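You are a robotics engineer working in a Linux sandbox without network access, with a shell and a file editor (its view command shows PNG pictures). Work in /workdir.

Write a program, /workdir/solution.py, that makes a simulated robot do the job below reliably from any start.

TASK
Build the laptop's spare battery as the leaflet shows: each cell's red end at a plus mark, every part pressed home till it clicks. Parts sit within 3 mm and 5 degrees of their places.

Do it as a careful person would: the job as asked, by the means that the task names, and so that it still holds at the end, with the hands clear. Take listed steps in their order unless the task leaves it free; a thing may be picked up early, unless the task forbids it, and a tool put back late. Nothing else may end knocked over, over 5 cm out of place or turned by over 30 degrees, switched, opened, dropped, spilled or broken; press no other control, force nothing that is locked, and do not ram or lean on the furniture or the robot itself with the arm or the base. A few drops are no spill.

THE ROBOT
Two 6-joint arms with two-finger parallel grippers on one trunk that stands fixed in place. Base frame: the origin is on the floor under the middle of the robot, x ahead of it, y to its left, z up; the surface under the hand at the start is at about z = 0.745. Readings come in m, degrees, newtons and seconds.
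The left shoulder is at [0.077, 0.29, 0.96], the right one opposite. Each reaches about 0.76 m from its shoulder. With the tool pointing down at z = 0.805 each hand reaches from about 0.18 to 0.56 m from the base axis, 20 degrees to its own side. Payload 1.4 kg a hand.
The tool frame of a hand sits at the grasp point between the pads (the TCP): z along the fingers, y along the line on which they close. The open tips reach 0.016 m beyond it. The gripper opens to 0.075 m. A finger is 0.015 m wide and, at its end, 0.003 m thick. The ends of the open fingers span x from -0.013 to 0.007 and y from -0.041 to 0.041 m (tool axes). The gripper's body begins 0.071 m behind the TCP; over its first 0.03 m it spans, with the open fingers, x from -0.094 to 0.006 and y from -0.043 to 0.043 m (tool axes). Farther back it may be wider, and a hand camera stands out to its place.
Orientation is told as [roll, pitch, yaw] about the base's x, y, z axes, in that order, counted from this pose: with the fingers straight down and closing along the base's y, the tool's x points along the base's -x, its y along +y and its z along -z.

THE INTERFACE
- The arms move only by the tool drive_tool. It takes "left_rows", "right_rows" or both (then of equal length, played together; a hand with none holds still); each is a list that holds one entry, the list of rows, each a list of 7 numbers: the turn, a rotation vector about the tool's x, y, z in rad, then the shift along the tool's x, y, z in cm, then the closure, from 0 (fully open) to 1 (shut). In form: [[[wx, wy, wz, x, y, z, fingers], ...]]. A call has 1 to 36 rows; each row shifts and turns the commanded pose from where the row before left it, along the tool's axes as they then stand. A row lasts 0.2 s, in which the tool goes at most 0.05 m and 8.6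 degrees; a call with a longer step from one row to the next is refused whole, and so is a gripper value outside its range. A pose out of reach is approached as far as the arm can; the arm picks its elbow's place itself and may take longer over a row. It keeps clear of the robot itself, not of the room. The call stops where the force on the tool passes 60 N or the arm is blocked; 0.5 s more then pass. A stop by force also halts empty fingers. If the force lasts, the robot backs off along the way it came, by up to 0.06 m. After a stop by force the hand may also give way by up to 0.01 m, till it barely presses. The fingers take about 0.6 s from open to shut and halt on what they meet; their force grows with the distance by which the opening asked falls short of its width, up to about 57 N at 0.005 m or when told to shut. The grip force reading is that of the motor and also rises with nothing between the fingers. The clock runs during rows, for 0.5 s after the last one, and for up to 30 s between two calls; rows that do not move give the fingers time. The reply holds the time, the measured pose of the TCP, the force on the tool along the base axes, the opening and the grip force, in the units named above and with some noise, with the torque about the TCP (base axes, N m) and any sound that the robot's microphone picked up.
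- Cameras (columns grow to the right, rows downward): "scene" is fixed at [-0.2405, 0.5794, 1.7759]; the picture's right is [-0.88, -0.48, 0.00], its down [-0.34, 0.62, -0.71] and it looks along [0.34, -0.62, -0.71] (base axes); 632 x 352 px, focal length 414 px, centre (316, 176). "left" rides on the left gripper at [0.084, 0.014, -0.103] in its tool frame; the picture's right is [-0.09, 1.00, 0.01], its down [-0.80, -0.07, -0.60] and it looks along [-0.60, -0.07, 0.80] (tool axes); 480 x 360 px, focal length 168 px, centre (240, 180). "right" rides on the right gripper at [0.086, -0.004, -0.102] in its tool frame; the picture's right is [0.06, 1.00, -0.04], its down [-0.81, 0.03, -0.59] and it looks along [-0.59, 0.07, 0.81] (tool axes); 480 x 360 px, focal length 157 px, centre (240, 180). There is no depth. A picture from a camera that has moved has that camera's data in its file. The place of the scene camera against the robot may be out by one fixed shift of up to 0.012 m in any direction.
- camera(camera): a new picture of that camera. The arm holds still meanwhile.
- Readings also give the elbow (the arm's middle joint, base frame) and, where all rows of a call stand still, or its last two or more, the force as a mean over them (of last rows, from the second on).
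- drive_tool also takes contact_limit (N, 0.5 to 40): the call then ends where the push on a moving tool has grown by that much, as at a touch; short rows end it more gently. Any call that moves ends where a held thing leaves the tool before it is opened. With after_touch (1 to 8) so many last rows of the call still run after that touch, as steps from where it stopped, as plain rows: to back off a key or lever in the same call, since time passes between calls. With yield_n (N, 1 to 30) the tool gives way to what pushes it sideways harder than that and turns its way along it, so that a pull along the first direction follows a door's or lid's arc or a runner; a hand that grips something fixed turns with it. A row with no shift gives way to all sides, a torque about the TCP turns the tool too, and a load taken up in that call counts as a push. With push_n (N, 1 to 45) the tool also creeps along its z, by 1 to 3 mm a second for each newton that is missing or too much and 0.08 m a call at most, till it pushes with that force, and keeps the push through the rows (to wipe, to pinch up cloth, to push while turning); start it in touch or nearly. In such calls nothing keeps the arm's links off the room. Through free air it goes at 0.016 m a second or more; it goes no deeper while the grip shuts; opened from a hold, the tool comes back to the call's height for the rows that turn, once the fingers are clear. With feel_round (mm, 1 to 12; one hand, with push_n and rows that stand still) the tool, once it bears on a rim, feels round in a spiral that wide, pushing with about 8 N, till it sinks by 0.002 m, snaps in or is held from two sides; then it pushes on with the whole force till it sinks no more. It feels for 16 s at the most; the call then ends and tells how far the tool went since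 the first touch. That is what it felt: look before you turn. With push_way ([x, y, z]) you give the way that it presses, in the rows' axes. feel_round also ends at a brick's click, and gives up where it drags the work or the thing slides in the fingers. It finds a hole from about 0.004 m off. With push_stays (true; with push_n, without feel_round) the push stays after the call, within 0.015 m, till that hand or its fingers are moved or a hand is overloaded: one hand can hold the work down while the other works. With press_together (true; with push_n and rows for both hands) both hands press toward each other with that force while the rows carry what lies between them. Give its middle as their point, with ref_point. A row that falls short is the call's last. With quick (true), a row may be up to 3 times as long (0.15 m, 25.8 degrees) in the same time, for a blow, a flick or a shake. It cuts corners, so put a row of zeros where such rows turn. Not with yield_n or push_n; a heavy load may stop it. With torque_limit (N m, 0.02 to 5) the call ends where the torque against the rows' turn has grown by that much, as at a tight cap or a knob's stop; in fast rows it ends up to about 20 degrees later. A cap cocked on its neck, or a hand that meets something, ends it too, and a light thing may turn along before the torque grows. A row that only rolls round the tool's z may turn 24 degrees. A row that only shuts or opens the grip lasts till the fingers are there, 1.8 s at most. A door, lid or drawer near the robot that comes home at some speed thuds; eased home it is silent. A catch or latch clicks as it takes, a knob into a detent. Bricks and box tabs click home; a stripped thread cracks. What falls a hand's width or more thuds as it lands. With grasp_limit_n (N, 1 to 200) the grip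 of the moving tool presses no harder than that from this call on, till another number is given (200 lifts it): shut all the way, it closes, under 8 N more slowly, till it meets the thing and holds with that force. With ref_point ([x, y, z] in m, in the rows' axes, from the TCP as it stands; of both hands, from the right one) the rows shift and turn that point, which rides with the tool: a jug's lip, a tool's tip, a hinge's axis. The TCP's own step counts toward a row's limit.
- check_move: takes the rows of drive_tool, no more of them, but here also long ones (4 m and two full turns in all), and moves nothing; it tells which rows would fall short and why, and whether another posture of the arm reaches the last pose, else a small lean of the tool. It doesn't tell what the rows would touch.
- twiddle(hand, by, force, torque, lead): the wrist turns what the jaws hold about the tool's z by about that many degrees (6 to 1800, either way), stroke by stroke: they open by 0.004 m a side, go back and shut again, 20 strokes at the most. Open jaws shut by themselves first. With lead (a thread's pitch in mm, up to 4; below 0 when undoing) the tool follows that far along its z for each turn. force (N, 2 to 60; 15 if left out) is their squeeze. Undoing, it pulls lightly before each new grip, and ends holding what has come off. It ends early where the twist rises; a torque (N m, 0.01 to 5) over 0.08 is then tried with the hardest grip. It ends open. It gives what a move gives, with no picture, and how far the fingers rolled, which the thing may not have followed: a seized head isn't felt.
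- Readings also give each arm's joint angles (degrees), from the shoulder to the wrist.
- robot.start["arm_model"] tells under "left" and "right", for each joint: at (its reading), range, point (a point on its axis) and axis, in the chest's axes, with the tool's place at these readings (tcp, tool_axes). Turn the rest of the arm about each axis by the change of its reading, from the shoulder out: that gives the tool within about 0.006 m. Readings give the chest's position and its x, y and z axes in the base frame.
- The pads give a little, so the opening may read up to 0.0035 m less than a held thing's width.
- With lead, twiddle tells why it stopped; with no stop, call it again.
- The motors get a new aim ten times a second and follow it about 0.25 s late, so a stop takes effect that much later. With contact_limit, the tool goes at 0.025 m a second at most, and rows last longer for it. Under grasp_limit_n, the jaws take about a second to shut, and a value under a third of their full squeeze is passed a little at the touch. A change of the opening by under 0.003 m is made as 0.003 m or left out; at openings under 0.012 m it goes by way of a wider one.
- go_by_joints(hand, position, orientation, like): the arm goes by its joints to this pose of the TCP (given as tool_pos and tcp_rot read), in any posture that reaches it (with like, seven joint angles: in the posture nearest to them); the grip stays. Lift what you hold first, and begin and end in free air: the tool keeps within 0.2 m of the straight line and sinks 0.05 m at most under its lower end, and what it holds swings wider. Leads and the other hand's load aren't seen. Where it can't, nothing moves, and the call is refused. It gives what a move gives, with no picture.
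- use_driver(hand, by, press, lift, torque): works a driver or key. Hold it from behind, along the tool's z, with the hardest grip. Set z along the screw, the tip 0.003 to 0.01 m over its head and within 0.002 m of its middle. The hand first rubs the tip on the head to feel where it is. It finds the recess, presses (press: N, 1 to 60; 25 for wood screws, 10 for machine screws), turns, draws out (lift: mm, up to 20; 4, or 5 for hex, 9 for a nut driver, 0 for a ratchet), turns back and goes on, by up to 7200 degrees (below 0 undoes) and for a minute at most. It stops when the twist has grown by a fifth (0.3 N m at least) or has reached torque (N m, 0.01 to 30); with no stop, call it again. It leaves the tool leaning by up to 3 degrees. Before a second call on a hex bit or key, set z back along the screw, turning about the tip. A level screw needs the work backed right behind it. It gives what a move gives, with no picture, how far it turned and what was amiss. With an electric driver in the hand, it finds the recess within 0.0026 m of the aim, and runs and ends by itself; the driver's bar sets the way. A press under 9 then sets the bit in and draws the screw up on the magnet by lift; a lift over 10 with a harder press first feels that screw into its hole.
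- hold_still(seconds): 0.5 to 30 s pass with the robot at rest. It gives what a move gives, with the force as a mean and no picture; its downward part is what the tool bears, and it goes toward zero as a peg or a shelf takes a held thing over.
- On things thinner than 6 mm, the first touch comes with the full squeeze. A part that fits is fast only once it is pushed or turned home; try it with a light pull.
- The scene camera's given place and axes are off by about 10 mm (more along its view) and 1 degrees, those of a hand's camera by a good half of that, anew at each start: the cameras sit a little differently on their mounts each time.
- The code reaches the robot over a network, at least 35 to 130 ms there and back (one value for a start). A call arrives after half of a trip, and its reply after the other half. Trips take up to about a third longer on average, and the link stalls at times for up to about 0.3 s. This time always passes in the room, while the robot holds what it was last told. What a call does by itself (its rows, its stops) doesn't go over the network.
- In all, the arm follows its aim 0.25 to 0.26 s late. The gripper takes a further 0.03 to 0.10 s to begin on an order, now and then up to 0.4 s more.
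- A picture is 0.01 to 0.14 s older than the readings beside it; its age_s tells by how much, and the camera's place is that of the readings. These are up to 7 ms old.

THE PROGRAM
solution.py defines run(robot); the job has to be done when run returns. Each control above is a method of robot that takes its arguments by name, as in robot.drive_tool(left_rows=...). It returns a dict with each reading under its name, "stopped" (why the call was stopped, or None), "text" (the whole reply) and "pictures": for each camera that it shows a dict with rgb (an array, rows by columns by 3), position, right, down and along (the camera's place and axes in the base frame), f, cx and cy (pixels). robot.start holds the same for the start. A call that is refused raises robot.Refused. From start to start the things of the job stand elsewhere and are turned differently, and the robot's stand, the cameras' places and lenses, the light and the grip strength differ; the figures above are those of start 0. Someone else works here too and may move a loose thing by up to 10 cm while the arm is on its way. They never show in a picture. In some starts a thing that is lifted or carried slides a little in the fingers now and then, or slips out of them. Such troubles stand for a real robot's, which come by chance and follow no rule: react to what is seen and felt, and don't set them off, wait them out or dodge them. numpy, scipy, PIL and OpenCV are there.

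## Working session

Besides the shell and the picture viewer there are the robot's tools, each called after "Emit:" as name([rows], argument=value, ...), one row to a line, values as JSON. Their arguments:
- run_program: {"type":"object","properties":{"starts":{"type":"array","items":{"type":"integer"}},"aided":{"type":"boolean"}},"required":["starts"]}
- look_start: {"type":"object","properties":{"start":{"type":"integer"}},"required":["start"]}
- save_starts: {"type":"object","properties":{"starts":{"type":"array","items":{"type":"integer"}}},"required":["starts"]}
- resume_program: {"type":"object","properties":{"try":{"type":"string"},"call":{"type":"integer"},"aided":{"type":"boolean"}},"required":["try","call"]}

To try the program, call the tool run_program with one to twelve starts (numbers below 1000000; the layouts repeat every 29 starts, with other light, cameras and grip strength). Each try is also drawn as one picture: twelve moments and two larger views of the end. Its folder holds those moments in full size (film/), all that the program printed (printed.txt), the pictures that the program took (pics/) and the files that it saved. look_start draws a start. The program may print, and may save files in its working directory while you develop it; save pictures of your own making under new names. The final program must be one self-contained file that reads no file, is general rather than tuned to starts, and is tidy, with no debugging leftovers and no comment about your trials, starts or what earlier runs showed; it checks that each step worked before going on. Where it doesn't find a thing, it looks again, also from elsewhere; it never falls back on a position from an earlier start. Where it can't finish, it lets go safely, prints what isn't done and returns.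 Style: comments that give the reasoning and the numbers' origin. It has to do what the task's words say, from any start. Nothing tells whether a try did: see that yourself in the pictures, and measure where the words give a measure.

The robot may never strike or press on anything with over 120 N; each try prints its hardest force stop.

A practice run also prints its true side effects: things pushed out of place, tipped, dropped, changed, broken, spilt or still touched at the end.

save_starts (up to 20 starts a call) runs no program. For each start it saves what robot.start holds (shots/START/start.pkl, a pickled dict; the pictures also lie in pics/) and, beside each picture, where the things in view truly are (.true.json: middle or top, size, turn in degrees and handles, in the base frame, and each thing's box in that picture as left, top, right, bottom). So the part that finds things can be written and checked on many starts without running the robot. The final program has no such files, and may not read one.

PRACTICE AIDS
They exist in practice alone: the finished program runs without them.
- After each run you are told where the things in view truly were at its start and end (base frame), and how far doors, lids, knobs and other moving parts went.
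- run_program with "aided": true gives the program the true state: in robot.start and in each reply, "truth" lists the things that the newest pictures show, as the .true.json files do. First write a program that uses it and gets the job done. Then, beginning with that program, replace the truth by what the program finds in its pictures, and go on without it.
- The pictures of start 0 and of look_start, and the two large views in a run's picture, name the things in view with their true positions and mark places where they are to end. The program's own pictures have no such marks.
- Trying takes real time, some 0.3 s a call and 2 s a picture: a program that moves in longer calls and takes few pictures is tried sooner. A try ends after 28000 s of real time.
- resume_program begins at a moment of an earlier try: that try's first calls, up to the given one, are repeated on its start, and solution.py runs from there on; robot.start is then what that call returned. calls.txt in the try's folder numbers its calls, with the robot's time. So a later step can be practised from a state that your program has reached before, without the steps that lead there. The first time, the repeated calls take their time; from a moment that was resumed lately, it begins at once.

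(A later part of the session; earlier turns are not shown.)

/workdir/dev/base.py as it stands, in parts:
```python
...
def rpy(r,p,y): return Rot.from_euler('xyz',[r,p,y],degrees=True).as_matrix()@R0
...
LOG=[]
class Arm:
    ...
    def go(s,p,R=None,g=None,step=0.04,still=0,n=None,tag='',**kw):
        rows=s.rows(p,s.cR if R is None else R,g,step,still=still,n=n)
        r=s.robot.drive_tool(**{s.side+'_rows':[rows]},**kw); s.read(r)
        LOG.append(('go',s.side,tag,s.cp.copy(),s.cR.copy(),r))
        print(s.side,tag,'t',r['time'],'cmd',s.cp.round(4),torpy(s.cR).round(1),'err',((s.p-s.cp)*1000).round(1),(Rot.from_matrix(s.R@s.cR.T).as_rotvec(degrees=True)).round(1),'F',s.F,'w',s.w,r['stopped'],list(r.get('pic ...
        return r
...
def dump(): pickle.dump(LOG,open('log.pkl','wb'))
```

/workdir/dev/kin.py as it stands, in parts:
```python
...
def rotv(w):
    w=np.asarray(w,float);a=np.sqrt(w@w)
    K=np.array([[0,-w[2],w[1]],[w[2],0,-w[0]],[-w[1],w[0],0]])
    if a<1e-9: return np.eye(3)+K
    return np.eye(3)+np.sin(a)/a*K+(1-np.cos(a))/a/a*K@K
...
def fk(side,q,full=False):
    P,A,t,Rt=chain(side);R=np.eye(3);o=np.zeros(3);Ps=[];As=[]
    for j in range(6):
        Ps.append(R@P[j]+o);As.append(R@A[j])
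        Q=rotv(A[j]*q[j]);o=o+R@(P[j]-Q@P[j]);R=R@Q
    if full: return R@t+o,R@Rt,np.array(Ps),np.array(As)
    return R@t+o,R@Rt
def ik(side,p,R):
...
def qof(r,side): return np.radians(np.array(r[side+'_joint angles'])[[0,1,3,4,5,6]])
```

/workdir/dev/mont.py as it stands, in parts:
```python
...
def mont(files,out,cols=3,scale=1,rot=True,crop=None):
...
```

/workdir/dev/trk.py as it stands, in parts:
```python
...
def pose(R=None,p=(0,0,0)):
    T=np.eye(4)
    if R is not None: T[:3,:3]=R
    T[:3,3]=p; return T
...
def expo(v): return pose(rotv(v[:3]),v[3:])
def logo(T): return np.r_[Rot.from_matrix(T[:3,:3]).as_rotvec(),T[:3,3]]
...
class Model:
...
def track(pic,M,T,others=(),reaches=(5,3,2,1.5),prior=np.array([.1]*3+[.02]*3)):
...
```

View /workdir/v/a.png

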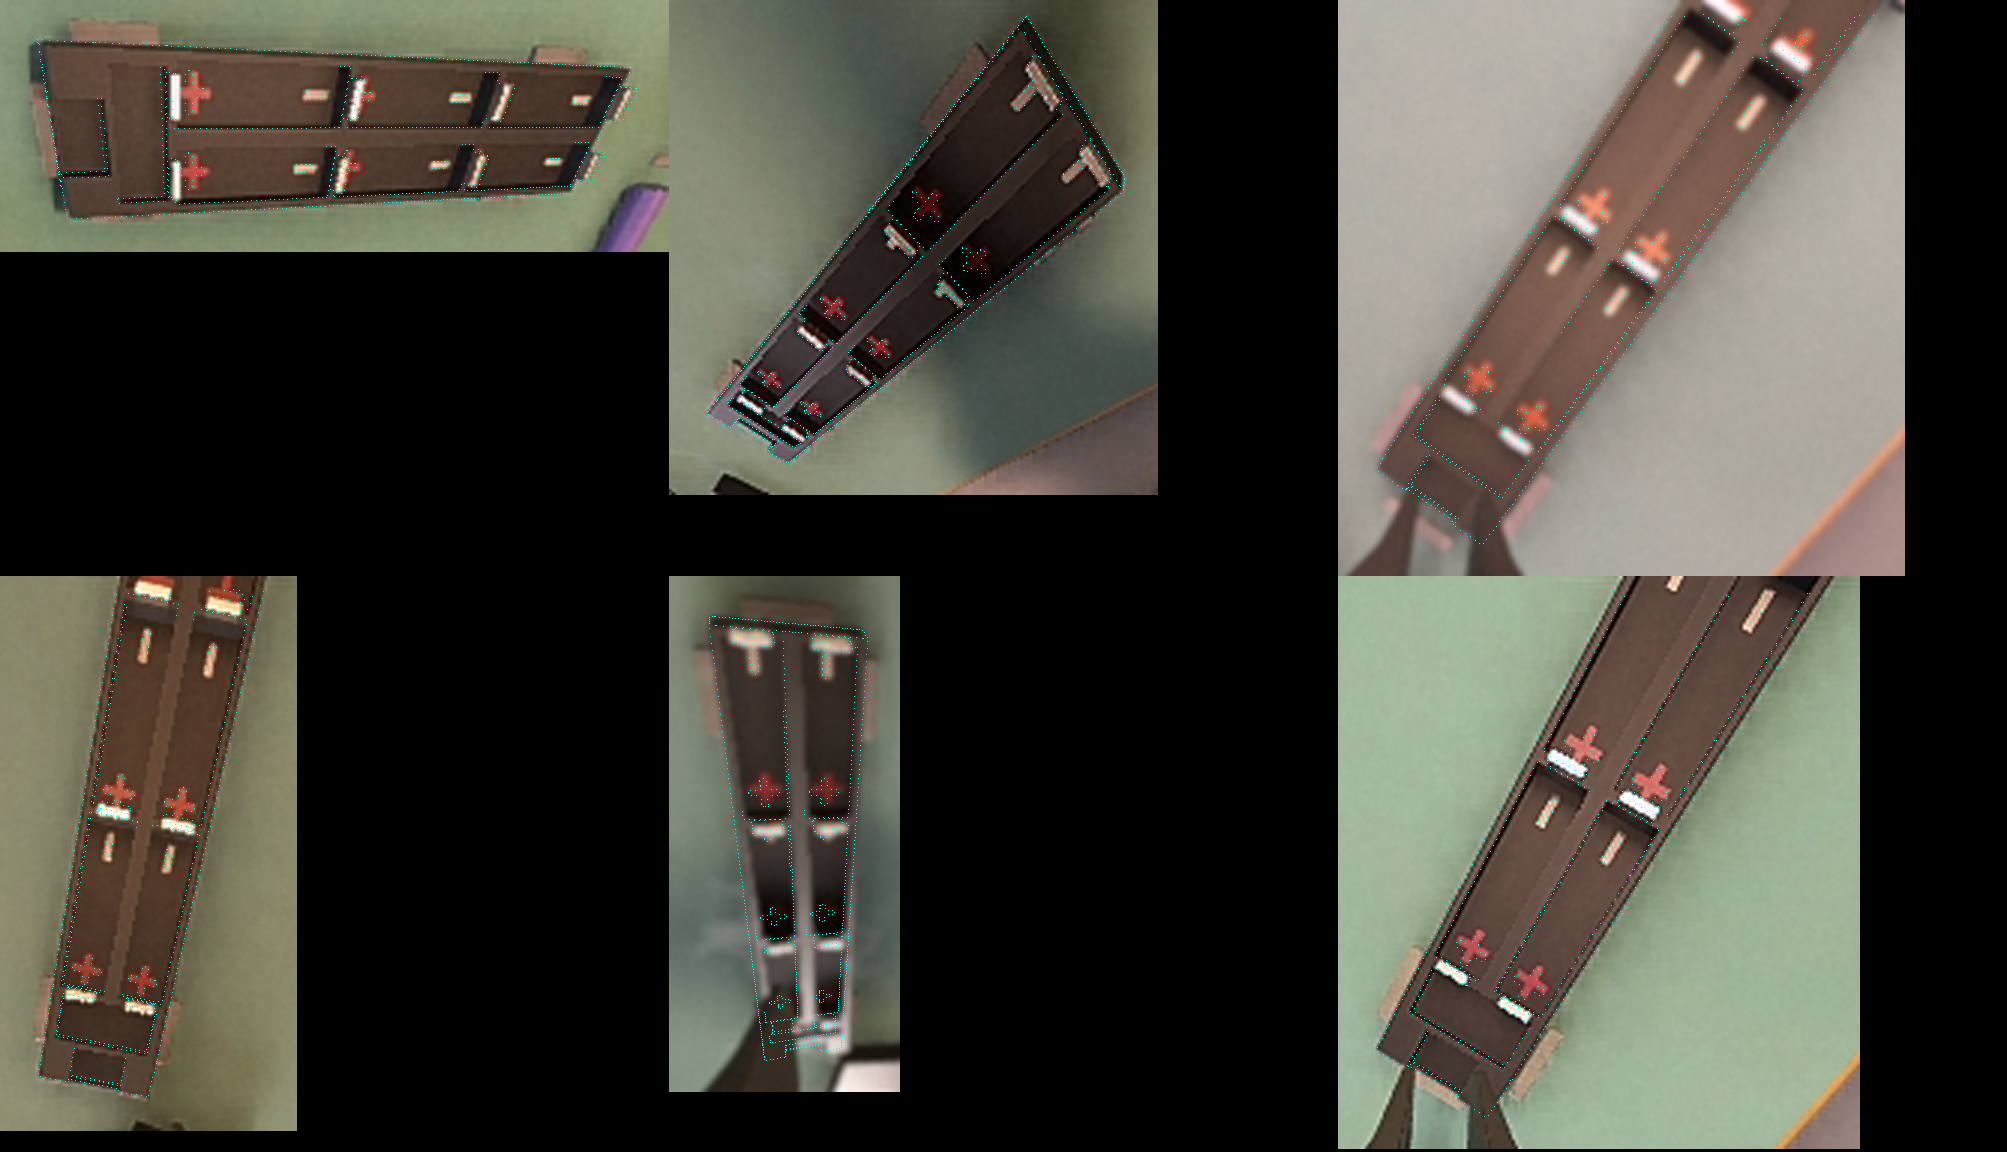

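```bash
cd /workdir; cat > dev/fitm.py <<'EOF'
from dev.trk import *
def fit_shape(fn,D,views,keys=None,rounds=4,lens=False,others=None,gap=2.0,reaches=(2,1.5),sig=1.0,minq=.4):
    """views: dicts with pic, fit['T'].  Schur-complement Gauss-Newton on the shape parameters."""
    keys=keys or list(D)
    for rd in range(rounds):
        M=Model(fn(D),gap);dP=[(Model(fn({**D,k:D[k]+.01}),like=M).P-M.P)/.01 for k in keys];dP=np.array(dP)
        n=len(keys);H=np.eye(n)/sig**2;g=np.zeros(n);LH={};qs=[]
        for v in views:
            pic=v['pic'];pic.im=pic.rgb.astype('f4');f=track(pic,M,v['fit']['T'],v.get('others',()),reaches=reaches,**({'prior':v['prior']} if 'prior' in v else {}));pic.im=None
            if f is None: continue
            v['fit']=f;qs.append(f['good'])
            if f['good']<minq: continue
            J=jac(pic,f['T'],M.P[f['i']],f['n']);K=np.einsum('knj,nj->nk',dP[:,f['i']],J[:,3:]);sw=np.sqrt(f['w'])[:,None]
            e=(f['u']-pic.c);rad=(e*f['n']).sum(1);Ln=np.c_[rad,rad*(e**2).sum(1)/pic.f**2,f['n']]
            Jw=J*sw;Hp=Jw.T@Jw+np.diag(v.get('prior',np.ones(6))**-2.)
            proj=lambda A:A*sw-Jw@np.linalg.solve(Hp,Jw.T@(A*sw))
            K2=proj(K);r=f['r']*sw[:,0];H+=K2.T@(K*sw);g+=K2.T@r
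            if lens:
                Ln=proj(Ln);a=LH.setdefault((v['start'],v['side']),[0,0]);a[0]+=Ln.T@Ln;a[1]+=Ln.T@r
        x=np.linalg.solve(H,g)
        for k,d in zip(keys,x): D[k]=round(float(D[k]+d*1.4),2)
        print(rd,np.mean(qs).round(3),np.abs(x).max().round(2))
    print(D)
    for k,a in LH.items(): print(k,np.linalg.solve(*a).round(4),np.sqrt(np.diag(np.linalg.inv(a[0]))).round(3))
    return D
EOF
cat > dev/t5.py <<'EOF'
import pickle,os
from dev.fitm import *
np.set_printoptions(suppress=True)
V=pickle.load(open('dev/cal.pkl','rb'))
if os.path.exists('dev/sh.pkl'): SH.update(pickle.load(open('dev/sh.pkl','rb')))
sharp=[v for v in V if (v['start'],v['side']) not in ((6,'right'),(3,'left'))]
fit_shape(shell_solids,SH,sharp,rounds=6,lens=True)
pickle.dump(SH,open('dev/sh.pkl','wb'))
EOF
time python3 -m dev.t5; python3 -m dev.t4 > /dev/null
cat > dev/t6.py <<'EOF'
import pickle,os
from dev.fitm import *
from dev.kin import *
from dev.base import rpy
from scipy.optimize import least_squares
np.set_printoptions(suppress=True,linewidth=200,precision=2)
V=pickle.load(open('dev/cal.pkl','rb'))
def grav(side,q):
    p,R,P,A=fk(side,q,True)
    com=[P[0],(P[1]+P[2])/2,(P[2]+P[3])/2,(P[3]+P[4])/2,P[4]+R[:,2]*.01,P[4]+R[:,2]*.08];m=[0,1.2,.9,.4,.35,.7]
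    return np.array([sum(np.cross(com[k]-P[j],[0,0,-9.8*m[k]])@A[j] for k in range(j,6)) for j in range(6)])
for s in (0,6,3,7):
  for side in ('right','left'):
    vs=[v for v in V if v['start']==s and v['side']==side and v['fit']['good']>.5]
    for v in vs:
        v['q']=qof(v['r'],side);v['dq']=v['q']-qof(v['prev'],side);v['tool']=pose(rpy(*v['r'][side+'_tcp_rot']),v['r'][side+'_tool_pos']);v['g']=grav(side,v['q'])
    mt=np.mean([logo(inv(v['tool'])@v['pic'].told) for v in vs],0);mt=expo(mt)
    for v in vs:
        T=v['pic'].told@inv(mt);v['q']=ik(side,T[:3,3],T[:3,:3])
    def res(x,mode,raw=False):
        W=vs[0]['W']@expo(x[:6]);sc=vs[0]['sc']+x[6];m=mt@expo(x[7:13]);o=[]
        for v in vs:
            q=v['q']+x[13:19]*('o' in mode)+x[19:25]*v['g']*('g' in mode)+x[25:31]*np.tanh(v['g']/.05)*('b' in mode)+x[31:37]*np.tanh(v['dq']/.01)*('d' in mode)
            p,R=fk(side,q);Tm=v['fit']['T'].copy();Tm[:3,3]*=sc
            E=logo(inv(pose(R,p)@expo(x[37:43]*('t' in mode)))@W@inv(Tm)@inv(m))
            o.append(E*([57.3]*3+[1000]*3))
        if raw: return np.array(o)
        return np.r_[(np.array(o)/[.3,.3,.3,.7,.7,.7]).ravel(),x/np.r_[[.01]*3,[.001]*3,.003,[.01]*3,[.005]*3,[.05]*24,[.05]*3,[.01]*3]]
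    print('==',s,side,'raw',res(np.zeros(43),'',1).mean(0),res(np.zeros(43),'',1).std(0))
    for mode in ('o','og','ogb','ogbd','ogbdt'):
        x=least_squares(res,np.zeros(43),args=(mode,),loss='soft_l1',x_scale=.01,max_nfev=12).x
        print(mode,res(x,mode,1).std(0))
        if mode=='ogbd': print('   mount',x[7:10]*57.3,x[10:13]*1e3,'off',x[13:19]*57.3,'g',x[19:25]*57.3,'\n   b',x[25:31]*57.3,'d',x[31:37]*57.3,'W',x[:3]*57.3,x[3:7]*1e3)
EOF
time python3 -m dev.t6
```

```text
0 0.806 0.89
1 0.881 0.27
2 0.891 0.15
3 0.893 0.1
4 0.894 0.11
5 0.894 0.05
{'W': 24.91, 'Hb': 10.99, 'x0': -122.63, 'pitch': 69.19, 'wall': 1.55, 'tt': 1.62, 'tw': 5.88, 'th': 16.22, 'yc': 12.57, 'pw': 9.41, 'fl': 2.41, 'pc': 10.6, 'pl': 6.17, 'pa': 1.52, 'mc': 9.56, 'ml': 5.16, 'ma': 1.48, 'g0': 86.46, 'g1': 105.19, 'gw': 20.44, 'gf': 5.5, 'c0': 107.68, 'c1': 122.63, 'cw': 11.41, 'cf': 2.53, 'ch': 4.66, 'pl2': 6.14}
(0, 'right') [0.0025 0.0002 0.1187 0.3966] [0.004 0.001 0.28  0.603]
(0, 'left') [ 0.0096  0.0014 -0.3285  1.0198] [0.004 0.001 0.285 0.537]
(6, 'left') [ 0.0092  0.002  -0.0864  0.6239] [0.004 0.001 0.289 0.628]
(3, 'right') [0.0103 0.0011 0.53   0.2552] [0.005 0.001 0.348 0.659]
(7, 'right') [0.0095 0.0011 0.1665 1.0549] [0.004 0.001 0.307 0.672]
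(7, 'left') [ 0.0086  0.0014 -0.0846  0.2314] [0.003 0.001 0.282 0.457]
== 0 right raw [-0.19 -1.73  2.04 -0.38  6.89  6.03] [1.58 1.11 0.59 2.64 3.01 2.44]
o [0.71 0.59 0.25 1.44 1.84 1.11]
og [0.72 0.61 0.26 1.39 1.88 1.08]
ogb [0.73 0.62 0.26 1.35 1.86 1.07]
ogbd [0.72 0.63 0.23 1.15 1.74 1.04]
   mount [-0.31  0.13 -0.43] [ 1.86 -3.1   2.61] off [-0.33 -0.17  0.09 -1.99 -1.57  2.52] g [-0.    0.08 -0.    0.19  0.67 -0.  ] 
   b [ 0.   -0.17  0.09 -0.04 -0.09  0.  ] d [-0.17 -0.02  0.03  0.03 -0.07 -0.02] W [-1.06  0.21 -0.15] [-4.12  5.14 -0.3  -0.33]
ogbdt [0.73 0.62 0.23 0.96 1.54 1.05]
== 0 left raw [-1.11  1.16 -0.42  4.68  3.15  0.97] [2.24 1.68 0.65 6.41 3.13 1.66]
o [0.71 0.72 0.2  1.6  1.57 1.13]
og [0.74 0.72 0.2  1.59 1.44 1.  ]
ogb [0.73 0.71 0.2  1.61 1.45 0.99]
ogbd [0.74 0.68 0.16 1.5  1.3  0.98]
   mount [-0.48  0.18  0.2 ] [-0.06 -3.3  -3.43] off [-0.23  0.01  0.53  2.36  0.95  0.54] g [ 0.    0.01 -0.22  0.74 -0.34  0.  ] 
   b [-0.    0.01  0.53  0.08  0.02 -0.  ] d [-0.15 -0.   -0.   -0.01 -0.08 -0.07] W [ 0.01 -0.41  0.5 ] [-0.83 -8.12  0.55  8.36]
ogbdt [0.73 0.68 0.16 0.99 0.79 0.9 ]
== 6 right raw [ 1.11 -0.13 -3.16  0.13 -3.76 -3.49] [1.32 1.39 0.49 3.28 2.47 3.75]
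o [1.04 1.07 0.41 2.3  1.83 3.06]
og [1.06 1.09 0.44 2.27 1.74 3.04]
ogb [1.06 1.1  0.44 2.23 1.74 3.05]
ogbd [1.04 1.1  0.44 2.16 1.75 3.04]
   mount [0.07 0.09 0.14] [-4.98  2.15 -3.88] off [ 0.07 -0.36 -0.02 -1.62 -0.   -2.84] g [ 0.    0.03  0.31 -0.45  0.35  0.  ] 
   b [ 0.   -0.36 -0.02  0.18 -0.03 -0.  ] d [-0.09  0.01 -0.02 -0.06 -0.01  0.01] W [-0.95  1.17 -0.06] [-0.07  0.04  0.14  0.15]
ogbdt [1.06 1.05 0.43 1.53 0.82 3.15]
== 6 left raw [-0.64 -0.56  2.35  5.02 -0.89 -2.15] [0.92 1.5  0.22 1.36 1.76 1.21]
o [0.56 0.46 0.19 1.01 1.13 0.98]
og [0.56 0.4  0.19 1.03 1.09 0.94]
ogb [0.54 0.4  0.19 1.03 1.15 0.93]
ogbd [0.52 0.4  0.16 1.05 1.06 0.75]
   mount [-0.86 -0.31 -0.06] [-1.82 -4.06 -6.34] off [ 0.31 -0.33  0.24 -0.67  1.18 -1.49] g [ 0.    0.05  0.06  0.55  0.29 -0.  ] 
   b [-0.   -0.33  0.24  0.11  0.12  0.  ] d [-0.11 -0.11 -0.06  0.01 -0.06 -0.06] W [-0.22 -0.75  0.41] [-0.7  -1.06 -0.01  2.9 ]
ogbdt [0.52 0.4  0.16 1.02 1.04 0.75]
== 3 right raw [ 0.82  0.21 -1.49 -2.74 -5.82  4.97] [0.52 0.6  0.19 2.6  2.46 0.98]
o [0.55 0.6  0.19 1.03 1.95 1.06]
og [0.55 0.6  0.19 0.91 1.99 1.05]
ogb [0.55 0.59 0.19 0.93 2.01 1.05]
ogbd [0.51 0.58 0.18 0.72 1.94 1.04]
   mount [ 0.3  -0.28 -0.29] [-0.94  2.63 -1.33] off [ 0.    0.8  -0.1   0.21  0.49 -1.4 ] g [ 0.   -0.04 -0.09 -0.06 -2.85  0.  ] 
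   b [-0.    0.8  -0.1   0.    0.19  0.  ] d [-0.15 -0.02  0.01  0.02  0.    0.  ] W [-0.34 -0.35 -0.08] [-1.54 -0.05  0.03  1.49]
ogbdt [0.53 0.62 0.18 0.71 1.92 1.07]
== 3 left raw [-2.18 -0.32  1.17  2.01  5.49  1.45] [1.9  3.5  0.68 3.61 2.43 4.27]
o [1.07 1.74 0.52 2.33 2.53 2.67]
og [1.1  1.68 0.5  2.3  2.58 2.65]
ogb [1.14 1.65 0.49 2.42 2.47 2.66]
ogbd [1.12 1.67 0.49 2.02 2.22 2.55]
   mount [-0.26 -0.29 -0.27] [ 5.91 -4.34 -1.53] off [ 0.77  1.58 -1.23  2.51  2.54 -0.6 ] g [ 0.   -0.09 -0.25  0.94  1.31  0.  ] 
   b [ 0.    1.58 -1.23  0.11 -0.07  0.  ] d [-0.19 -0.05 -0.01 -0.04  0.04 -0.17] W [ 0.44 -1.47 -0.17] [-0.11 -0.06 -0.17  0.25]
ogbdt [1.16 1.63 0.48 0.93 0.99 2.74]
== 7 right raw [ 0.64  0.19 -2.45 -2.83 -1.84 12.66] [0.72 0.59 0.25 1.37 2.42 1.7 ]
o [0.7  0.47 0.25 0.89 1.51 1.5 ]
og [0.68 0.47 0.23 0.77 1.63 1.48]
ogb [0.69 0.47 0.23 0.78 1.59 1.47]
ogbd [0.69 0.45 0.22 0.79 1.54 1.47]
   mount [ 0.22  0.32 -0.66] [-2.11 -3.51  8.61] off [ 0.2  -0.02  0.11 -1.37  0.22 -2.03] g [-0.    0.01  0.17 -0.09 -0.41 -0.  ] 
   b [-0.   -0.02  0.11  0.1   0.01 -0.  ] d [-0.06  0.02  0.01  0.03  0.05 -0.02] W [0.   0.29 0.55] [ 0.6  -0.78 -0.14 -0.02]
ogbdt [0.69 0.46 0.22 0.74 1.37 1.45]
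== 7 left raw [ 1.57 -0.26 -2.37 -1.33 -2.94 -4.57] [0.51 1.17 0.44 2.16 1.54 3.21]
o [0.5  0.91 0.42 1.36 1.23 2.37]
og [0.51 0.93 0.42 1.43 1.18 2.03]
ogb [0.5  0.93 0.42 1.4  1.17 2.02]
ogbd [0.52 0.93 0.37 1.1  1.16 1.97]
   mount [-0.78 -0.31 -0.39] [-1.38  4.22 -5.56] off [-0.47  0.3   0.78 -0.18 -1.52  1.69] g [-0.    0.1  -0.62  1.28 -0.33 -0.  ] 
   b [ 0.    0.3   0.78 -0.17  0.01 -0.  ] d [-0.11 -0.04  0.04 -0.02 -0.02 -0.07] W [-0.68  0.18 -0.18] [ 3.2   1.5  -0.14 -3.23]
ogbdt [0.52 0.92 0.37 0.69 0.89 1.82]
real	0m28.661s
user	0m28.451s
sys	0m0.275s

real	2m0.442s
user	2m37.468s
sys	0m0.325s
```

```bash
cd /workdir; cat > dev/t6.py <<'EOF'
import os;os.environ['OPENBLAS_NUM_THREADS']='1'
import pickle
from dev.fitm import *
from dev.kin import *
from dev.base import rpy
np.set_printoptions(suppress=True,linewidth=200,precision=2)
V=pickle.load(open('dev/cal.pkl','rb'))
def grav(side,q):
    p,R,P,A=fk(side,q,True)
    com=[P[0],(P[1]+P[2])/2,(P[2]+P[3])/2,(P[3]+P[4])/2,P[4]+R[:,2]*.01,P[4]+R[:,2]*.06+R[:,0]*.015];m=[0,1.2,.9,.4,.35,.7]
    return np.array([sum(np.cross(com[k]-P[j],[0,0,-9.8*m[k]])@A[j] for k in range(j,6)) for j in range(6)])
def tw(W,A,P,s):
    R=W[:3,:3];return np.vstack([R.T@A.T,R.T@np.cross(A,W[:3,3]-P).T/s])
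def lin(W,A,s): return np.vstack([np.zeros((3,3)),W[:3,:3].T@A.T/s])
D=np.pi/180
for s in (0,6,3,7):
    vs=[v for v in V if v['start']==s and v['fit']['good']>.5];mt={}
    for v in vs:
        side=v['side'];v['q']=qof(v['r'],side);v['dq']=v['q']-qof(v['prev'],side);v['tool']=pose(rpy(*v['r'][side+'_tcp_rot']),v['r'][side+'_tool_pos']);v['g']=grav(side,v['q'])
    for side in ('left','right'): mt[side]=expo(np.mean([logo(inv(v['tool'])@v['pic'].told) for v in vs if v['side']==side],0))
    for v in vs:
        T=v['pic'].told@inv(mt[v['side']]);v['q']=ik(v['side'],T[:3,3],T[:3,:3])
    for mode in ('o','od','ogd','ogdb','ogds','ogdl'):
        n=6+6*5+9;W=vs[0]['W'];x=np.zeros(7+2*n);sc0=vs[0]['sc']
        sg=np.r_[[.006]*3,[.004]*3,[.4*D]*3,[2*D]*3,[.5*D if 'g' in mode else 1e-9]*6,[.2*D if 'd' in mode else 1e-9]*6,[.2*D if 'b' in mode else 1e-9]*6,[.01 if 's' in mode else 1e-9]*6,[.01 if 'l' in mode else 1e-9]*3,[.003 if 'l' in mode else 1e-9]*6]
        sg=np.r_[[.1]*3,[.1]*3,.05,sg,sg]
        for it in range(6):
            H=np.diag(sg**-2.);g=-x/sg**2;px=[];ee=[]
            for v in vs:
                o=7+n*(v['side']=='right');a=x[o:o+n];sc=sc0+x[6];Ww=W@expo(x[:6])
                B=np.hstack([np.diag(b) for b in (np.ones(6),v['g'],np.tanh(v['dq']/.01),np.tanh(v['g']/.05),v['q']-[0,.6,1.4,1.2,1.57,0])])
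                p,R,P,A=fk(v['side'],v['q']+B@a[6:36],True)
                Lk=np.array([(P[2]-P[1])/.264,(P[3]-P[2])/.252,(P[4]-P[3])/.074])
                C=pose(None,P[0]+a[42:45]@Lk)@expo(a[36:42])@pose(None,-P[0])@pose(R,p)@mt[v['side']]@expo(a[:6]);T=inv(C)@Ww;T[:3,3]/=sc
                r=logo(inv(T)@v['fit']['T']);Jq=-tw(Ww,A,P,sc)
                J=np.zeros((6,len(x)));J[:,:6]=np.diag([1,1,1,1/sc,1/sc,1/sc]);J[3:,6]=-T[:3,:3].T@T[:3,3]/sc
                J[:,o:o+n]=np.hstack([-tw(Ww,C[:3,:3].T,C[:3,3],sc),-lin(Ww,C[:3,:3].T,sc),Jq@B,-tw(Ww,np.eye(3),P[0],sc),-lin(Ww,np.eye(3),sc),-lin(Ww,Lk,sc)])
                Wt=np.linalg.inv(np.linalg.inv(v['fit']['H'])*1.2**2+Jq@Jq.T*(.05*D)**2);Wt/=1+r@Wt@r/12
                H+=J.T@Wt@J;g+=J.T@Wt@r;px.append(np.sqrt(r@v['fit']['H']@r/v['fit']['w'].sum()));ee.append(r)
            x+=np.linalg.solve(H,g)
        sd=np.sqrt(np.diag(np.linalg.inv(H)))
        print(s,mode,'px med %.2f p90 %.2f'%(np.median(px),np.percentile(px,90)),np.median(np.abs(ee),0)*1.48*([57.3]*3+[1e3]*3),'W',x[:3]/D,x[3:7]*1e3)
        if mode=='ogd':
            print('   sd',sd[:3]/D,sd[3:7]*1e3,sd[7:10]/D,sd[10:13]*1e3,sd[13:19]/D)
            for o in (7,7+n): a=x[o:o+n];print('   m',a[:3]/D,a[3:6]*1e3,'o',a[6:12]/D,'g',a[13:17]/D,'d',a[18:24]/D)
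EOF
time python3 -m dev.t6
```

```text
0 o px med 0.52 p90 1.10 [0.82 0.24 0.22 0.84 0.96 0.74] W [-1.04  0.16  1.82] [-15.58  -3.71  -0.83   5.47]
0 od px med 0.35 p90 0.75 [0.84 0.22 0.07 0.52 0.47 0.54] W [-1.03  0.21  1.77] [-15.58  -3.22  -0.63   2.29]
0 ogd px med 0.27 p90 0.63 [0.84 0.18 0.07 0.4  0.36 0.42] W [-1.02  0.16  1.7 ] [-14.94  -3.78  -1.4    1.02]
   sd [0.12 0.07 0.09] [0.66 0.57 1.06 1.22] [0.06 0.21 0.27] [0.8  0.46 0.53] [0.08 0.26 0.31 0.19 0.07 0.34]
   m [-0.48  0.26  0.23] [-1.2  -2.02 -2.99] o [-1.95  0.24  0.04  2.99  1.03  0.01] g [ 0.04 -0.    0.55  0.49] d [-0.14 -0.    0.01 -0.02 -0.04 -0.03]
   m [-0.06 -0.16 -0.12] [ 3.31 -3.    3.49] o [ 1.38 -0.09 -0.05 -2.25 -1.61  1.95] g [0.04 0.07 0.32 0.68] d [-0.12 -0.01  0.02  0.03 -0.03 -0.02]
0 ogdb px med 0.28 p90 0.58 [0.84 0.19 0.07 0.37 0.23 0.41] W [-1.06  0.15  1.69] [-14.95  -4.06  -1.99   0.91]
0 ogds px med 0.27 p90 0.54 [0.88 0.2  0.07 0.43 0.4  0.3 ] W [-1.06  0.16  1.63] [-14.16  -4.17  -1.43  -0.95]
0 ogdl px med 0.30 p90 0.59 [0.75 0.2  0.07 0.42 0.49 0.41] W [-0.84  0.07  1.05] [-10.55  -3.85   0.18   1.29]
6 o px med 0.67 p90 1.10 [1.28 0.47 0.2  0.79 1.13 1.08] W [-1.44  0.16  0.31] [-2.64 -3.59 -3.68  7.87]
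6 od px med 0.40 p90 0.77 [1.16 0.41 0.11 0.68 0.58 0.86] W [-1.41  0.21  0.25] [-2.26 -2.85 -3.72  6.06]
6 ogd px med 0.37 p90 0.65 [1.19 0.31 0.1  0.49 0.54 0.61] W [-1.41  0.19  0.21] [-2.04 -3.46 -5.89  5.07]
   sd [0.13 0.09 0.1 ] [0.67 0.57 1.13 1.2 ] [0.06 0.2  0.27] [0.79 0.53 0.6 ] [0.08 0.24 0.3  0.2  0.07 0.34]
   m [-0.46 -0.06  0.11] [-3.32 -1.62 -7.34] o [ 0.31  0.81 -0.01 -0.03  1.15 -1.73] g [ 0.04 -0.01  0.62  0.99] d [-0.11 -0.03  0.02 -0.01 -0.06 -0.02]
   m [ 0.68 -0.02 -0.05] [-4.51  4.1  -3.92] o [ 0.52  0.48  0.21 -1.32 -0.08 -2.79] g [0.02 0.12 0.52 0.78] d [-0.08 -0.08 -0.05 -0.02  0.   -0.03]
6 ogdb px med 0.36 p90 0.61 [1.12 0.32 0.1  0.43 0.52 0.63] W [-1.46  0.19  0.24] [-2.08 -3.64 -7.55  4.58]
6 ogds px med 0.36 p90 0.62 [1.12 0.27 0.1  0.42 0.56 0.63] W [-1.43  0.24  0.2 ] [-1.89 -2.21 -7.2   6.81]
6 ogdl px med 0.34 p90 0.61 [1.05 0.34 0.08 0.47 0.52 0.65] W [-1.23  0.1   0.18] [-1.11 -1.42 -3.97  6.16]
3 o px med 0.57 p90 1.18 [1.29 0.24 0.19 1.16 0.94 0.89] W [-0.58 -0.77  0.67] [-4.2  -7.25 -3.58  5.28]
3 od px med 0.39 p90 1.01 [1.43 0.23 0.11 0.64 0.58 0.73] W [-0.92 -0.87  0.6 ] [-2.63 -8.15 -4.08  1.18]
3 ogd px med 0.42 p90 1.04 [1.47 0.19 0.09 0.65 0.47 0.61] W [-1.04 -0.95  0.53] [-1.84 -8.15 -5.57 -0.33]
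   sd [0.18 0.1  0.12] [1.06 0.87 1.51 1.61] [0.08 0.19 0.28] [0.85 0.62 0.85] [0.11 0.33 0.35 0.26 0.12 0.34]
   m [-0.22  0.06 -0.07] [ 4.57 -4.46 -1.09] o [0.76 0.52 0.08 1.71 2.53 0.06] g [ 0.05 -0.15  0.51  0.69] d [-0.11 -0.05 -0.04 -0.08 -0.08 -0.03]
   m [ 0.39 -0.41 -0.27] [-1.31  0.75  1.91] o [ 0.46  0.26  0.    0.19  0.48 -1.66] g [0.03 0.1  0.42 0.46] d [-0.13 -0.03  0.   -0.   -0.03 -0.02]
3 ogdb px med 0.35 p90 0.77 [1.45 0.16 0.1  0.66 0.57 0.57] W [-1.08 -0.97  0.56] [-2.   -8.01 -7.67 -0.76]
3 ogds px med 0.37 p90 0.72 [1.34 0.19 0.08 0.71 0.43 0.5 ] W [-1.17 -0.93  0.42] [-1.64 -6.97 -7.69  3.75]
3 ogdl px med 0.37 p90 0.80 [1.19 0.18 0.09 0.66 0.49 0.53] W [-0.72 -1.3   0.42] [-0.36 -5.85 -3.21  0.92]
7 o px med 0.66 p90 1.13 [0.83 0.25 0.18 0.98 1.02 0.78] W [-0.99 -0.12 -0.14] [ 5.68 -1.34  0.69 -0.87]
7 od px med 0.35 p90 0.88 [0.8  0.24 0.05 0.44 0.57 0.66] W [-1.07 -0.15 -0.18] [ 5.86 -1.47  0.97 -2.5 ]
7 ogd px med 0.27 p90 0.65 [0.73 0.2  0.05 0.32 0.48 0.47] W [-1.07 -0.18 -0.21] [ 6.33 -1.88 -0.08 -4.78]
   sd [0.11 0.06 0.09] [0.58 0.52 1.02 1.26] [0.07 0.19 0.28] [0.8  0.47 0.64] [0.07 0.25 0.32 0.16 0.09 0.34]
   m [-0.35 -0.13 -0.13] [-2.48  3.9  -2.44] o [-0.21  0.21 -0.03 -0.88 -1.95  2.13] g [0.04 0.   0.52 0.59] d [-0.1  -0.01 -0.   -0.   -0.02 -0.01]
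   m [ 0.13 -0.13 -0.19] [-0.99 -3.84  9.59] o [-0.47 -0.23  0.01 -0.21  0.29 -2.6 ] g [0.07 0.12 0.53 0.87] d [-0.13 -0.02 -0.02 -0.01 -0.01 -0.02]
7 ogdb px med 0.28 p90 0.71 [0.68 0.21 0.05 0.34 0.42 0.49] W [-1.12 -0.17 -0.17] [ 6.07 -2.27 -0.22 -5.44]
7 ogds px med 0.29 p90 0.64 [0.66 0.22 0.05 0.37 0.45 0.45] W [-1.12 -0.2  -0.21] [ 6.39 -2.05 -0.1  -5.56]
7 ogdl px med 0.26 p90 0.55 [0.63 0.2  0.05 0.37 0.46 0.47] W [-0.8  -0.27 -0.24] [ 7.51 -0.66  2.16 -2.55]
real	0m4.155s
user	0m3.959s
sys	0m0.159s
```

```bash
cd /workdir; sed -i 's/^        print(s.side,tag/        TXT(s.side,tag/' dev/base.py; cat >> dev/base.py <<'EOF'
def TXT(*a): print(*a,file=open('log.txt','a'))
EOF
cat > dev/e4.py <<'EOF'
def run(robot):
    try: main(robot)
    finally: dump()
def main(robot):
    LOG.append(('start','','',None,None,robot.start))
    L=Arm(robot,'left');R=Arm(robot,'right')
    def go(A,*a,**k):
        r=A.go(*a,**k)
        ex=[l for l in r['text'].split('\n') if 'reach' in l or 'short' in l]
        if ex: print('   ',ex); A.cp=A.p.copy();A.cR=A.R.copy()
    go(R,[0.40,-0.15,0.85],rpy(70,0,0))
    go(L,[0.40,0.0,0.92],rpy(0,0,-90))
    for a,g in ((0,0),(0,1),(45,1),(90,1),(90,0),(45,0),(-45,0),(-90,0)):
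        go(R,[0.40,0.085,0.90],rpy(90,0,0)@rotv([0,0,np.radians(a)]),g=g,still=3) if 0 else None
    go(L,[0.40,0.1,1.0],rpy(0,0,0))
    go(L,[0.49,0.05,0.96],rpy(0,-20,0))
    for a,g in ((0,0),(0,1),(45,1),(90,1),(90,0),(45,0),(-45,0),(-90,0)):
        go(R,[0.39,0.07,0.91],rpy(90,0,0)@rotv([0,0,np.radians(a)]),g=g,still=3); L.pic('f')
EOF
cat dev/base.py dev/kin.py dev/e4.py > solution.py
```

```text
(no output)
```

Emit:
run_program(starts=[7], aided=true)

```text
start 7: the program ran to its end; ended at 26 s after 20 calls; force stops 0; side effects: none; picture: runs/005_start7/film.png
truly, at the start (base frame, m): battery cell middle [0.263, 0.19, 0.768], turned -92.0 degrees; battery cell middle [0.323, 0.188, 0.768], turned 88.0 degrees; battery cell middle [0.429, 0.243, 0.768], turned 43.0 degrees; battery cell middle [0.28, 0.067, 0.768], turned -104.0 degrees; battery cell middle [0.32, 0.103, 0.768], turned 88.0 degrees; battery cell middle [0.465, 0.11, 0.768], turned 45.0 degrees; battery connector middle [0.228, -0.38, 0.767], turned 125.0 degrees; battery lid middle [0.384, -0.425, 0.769], turned -9.0 degrees; battery shell middle [0.369, -0.113, 0.768], turned -92.0 degrees; teal battery work board middle [0.329, -0.112, 0.756], turned -92.0 degrees; battery leaflet middle [0.668, -0.218, 0.881], turned -83.0 degrees; hinge pack middle [0.525, -0.38, 0.63], turned -47.0 degrees; socket pack middle [0.584, -0.318, 0.631], turned -44.0 degrees
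truly, at the end (base frame, m): battery cell middle [0.429, 0.243, 0.768], turned 43.0 degrees; battery cell middle [0.465, 0.11, 0.768], turned 45.0 degrees; battery lid middle [0.384, -0.425, 0.769], turned -9.0 degrees; battery shell middle [0.369, -0.113, 0.768], turned -92.0 degrees; teal battery work board middle [0.329, -0.112, 0.756], turned -92.0 degrees; battery leaflet middle [0.668, -0.218, 0.881], turned -83.0 degrees
    ['left hand out of reach, approached as far as the arm can: row 3 (row 3: joint 4 at its end (1 is at the shoulder); short by 0.011 m and 8.0 degrees)']
    ['right hand out of reach, approached as far as the arm can: row 5 (row 5: joint 6 at its end (1 is at the shoulder); short by 0.0 m and 8.0 degrees)']
solution.py:79: UserWarning: Gimbal lock detected. Setting third angle to zero since it is not possible to uniquely determine all angles.
  r=A.go(*a,**k)
    ['right hand out of reach, approached as far as the arm can: row 1 (row 1: joint 6 at its end (1 is at the shoulder); short by 0.001 m and 5.0 degrees)']
    ['right hand out of reach, approached as far as the arm can: row 1 (row 1: joint 6 at its end (1 is at the shoulder); short by 0.001 m and 5.0 degrees)']
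    ['right hand out of reach, approached as far as the arm can: row 1 (row 1: joint 6 at its end (1 is at the shoulder); short by 0.002 m and 4.0 degrees)']
```

```bash
cd /workdir; python3 -c "
from dev.mont import *
import pickle,numpy as np
L=pickle.load(open('runs/005_start7/log.pkl','rb'))
P=[((l[5]['pictures']['left']['rgb']/255.)**.6*255).astype('u1') for l in L if l[0]=='pic']
mont([p[:230,60:330] for p in P],'v/a.png',4,1.8,rot=False)
mont([((L[0][5]['pictures']['left']['rgb']/255.)**.6*255).astype('u1')[140:,60:440]],'v/b.png',1,3,rot=False)
"
```

```text
(no output)
```

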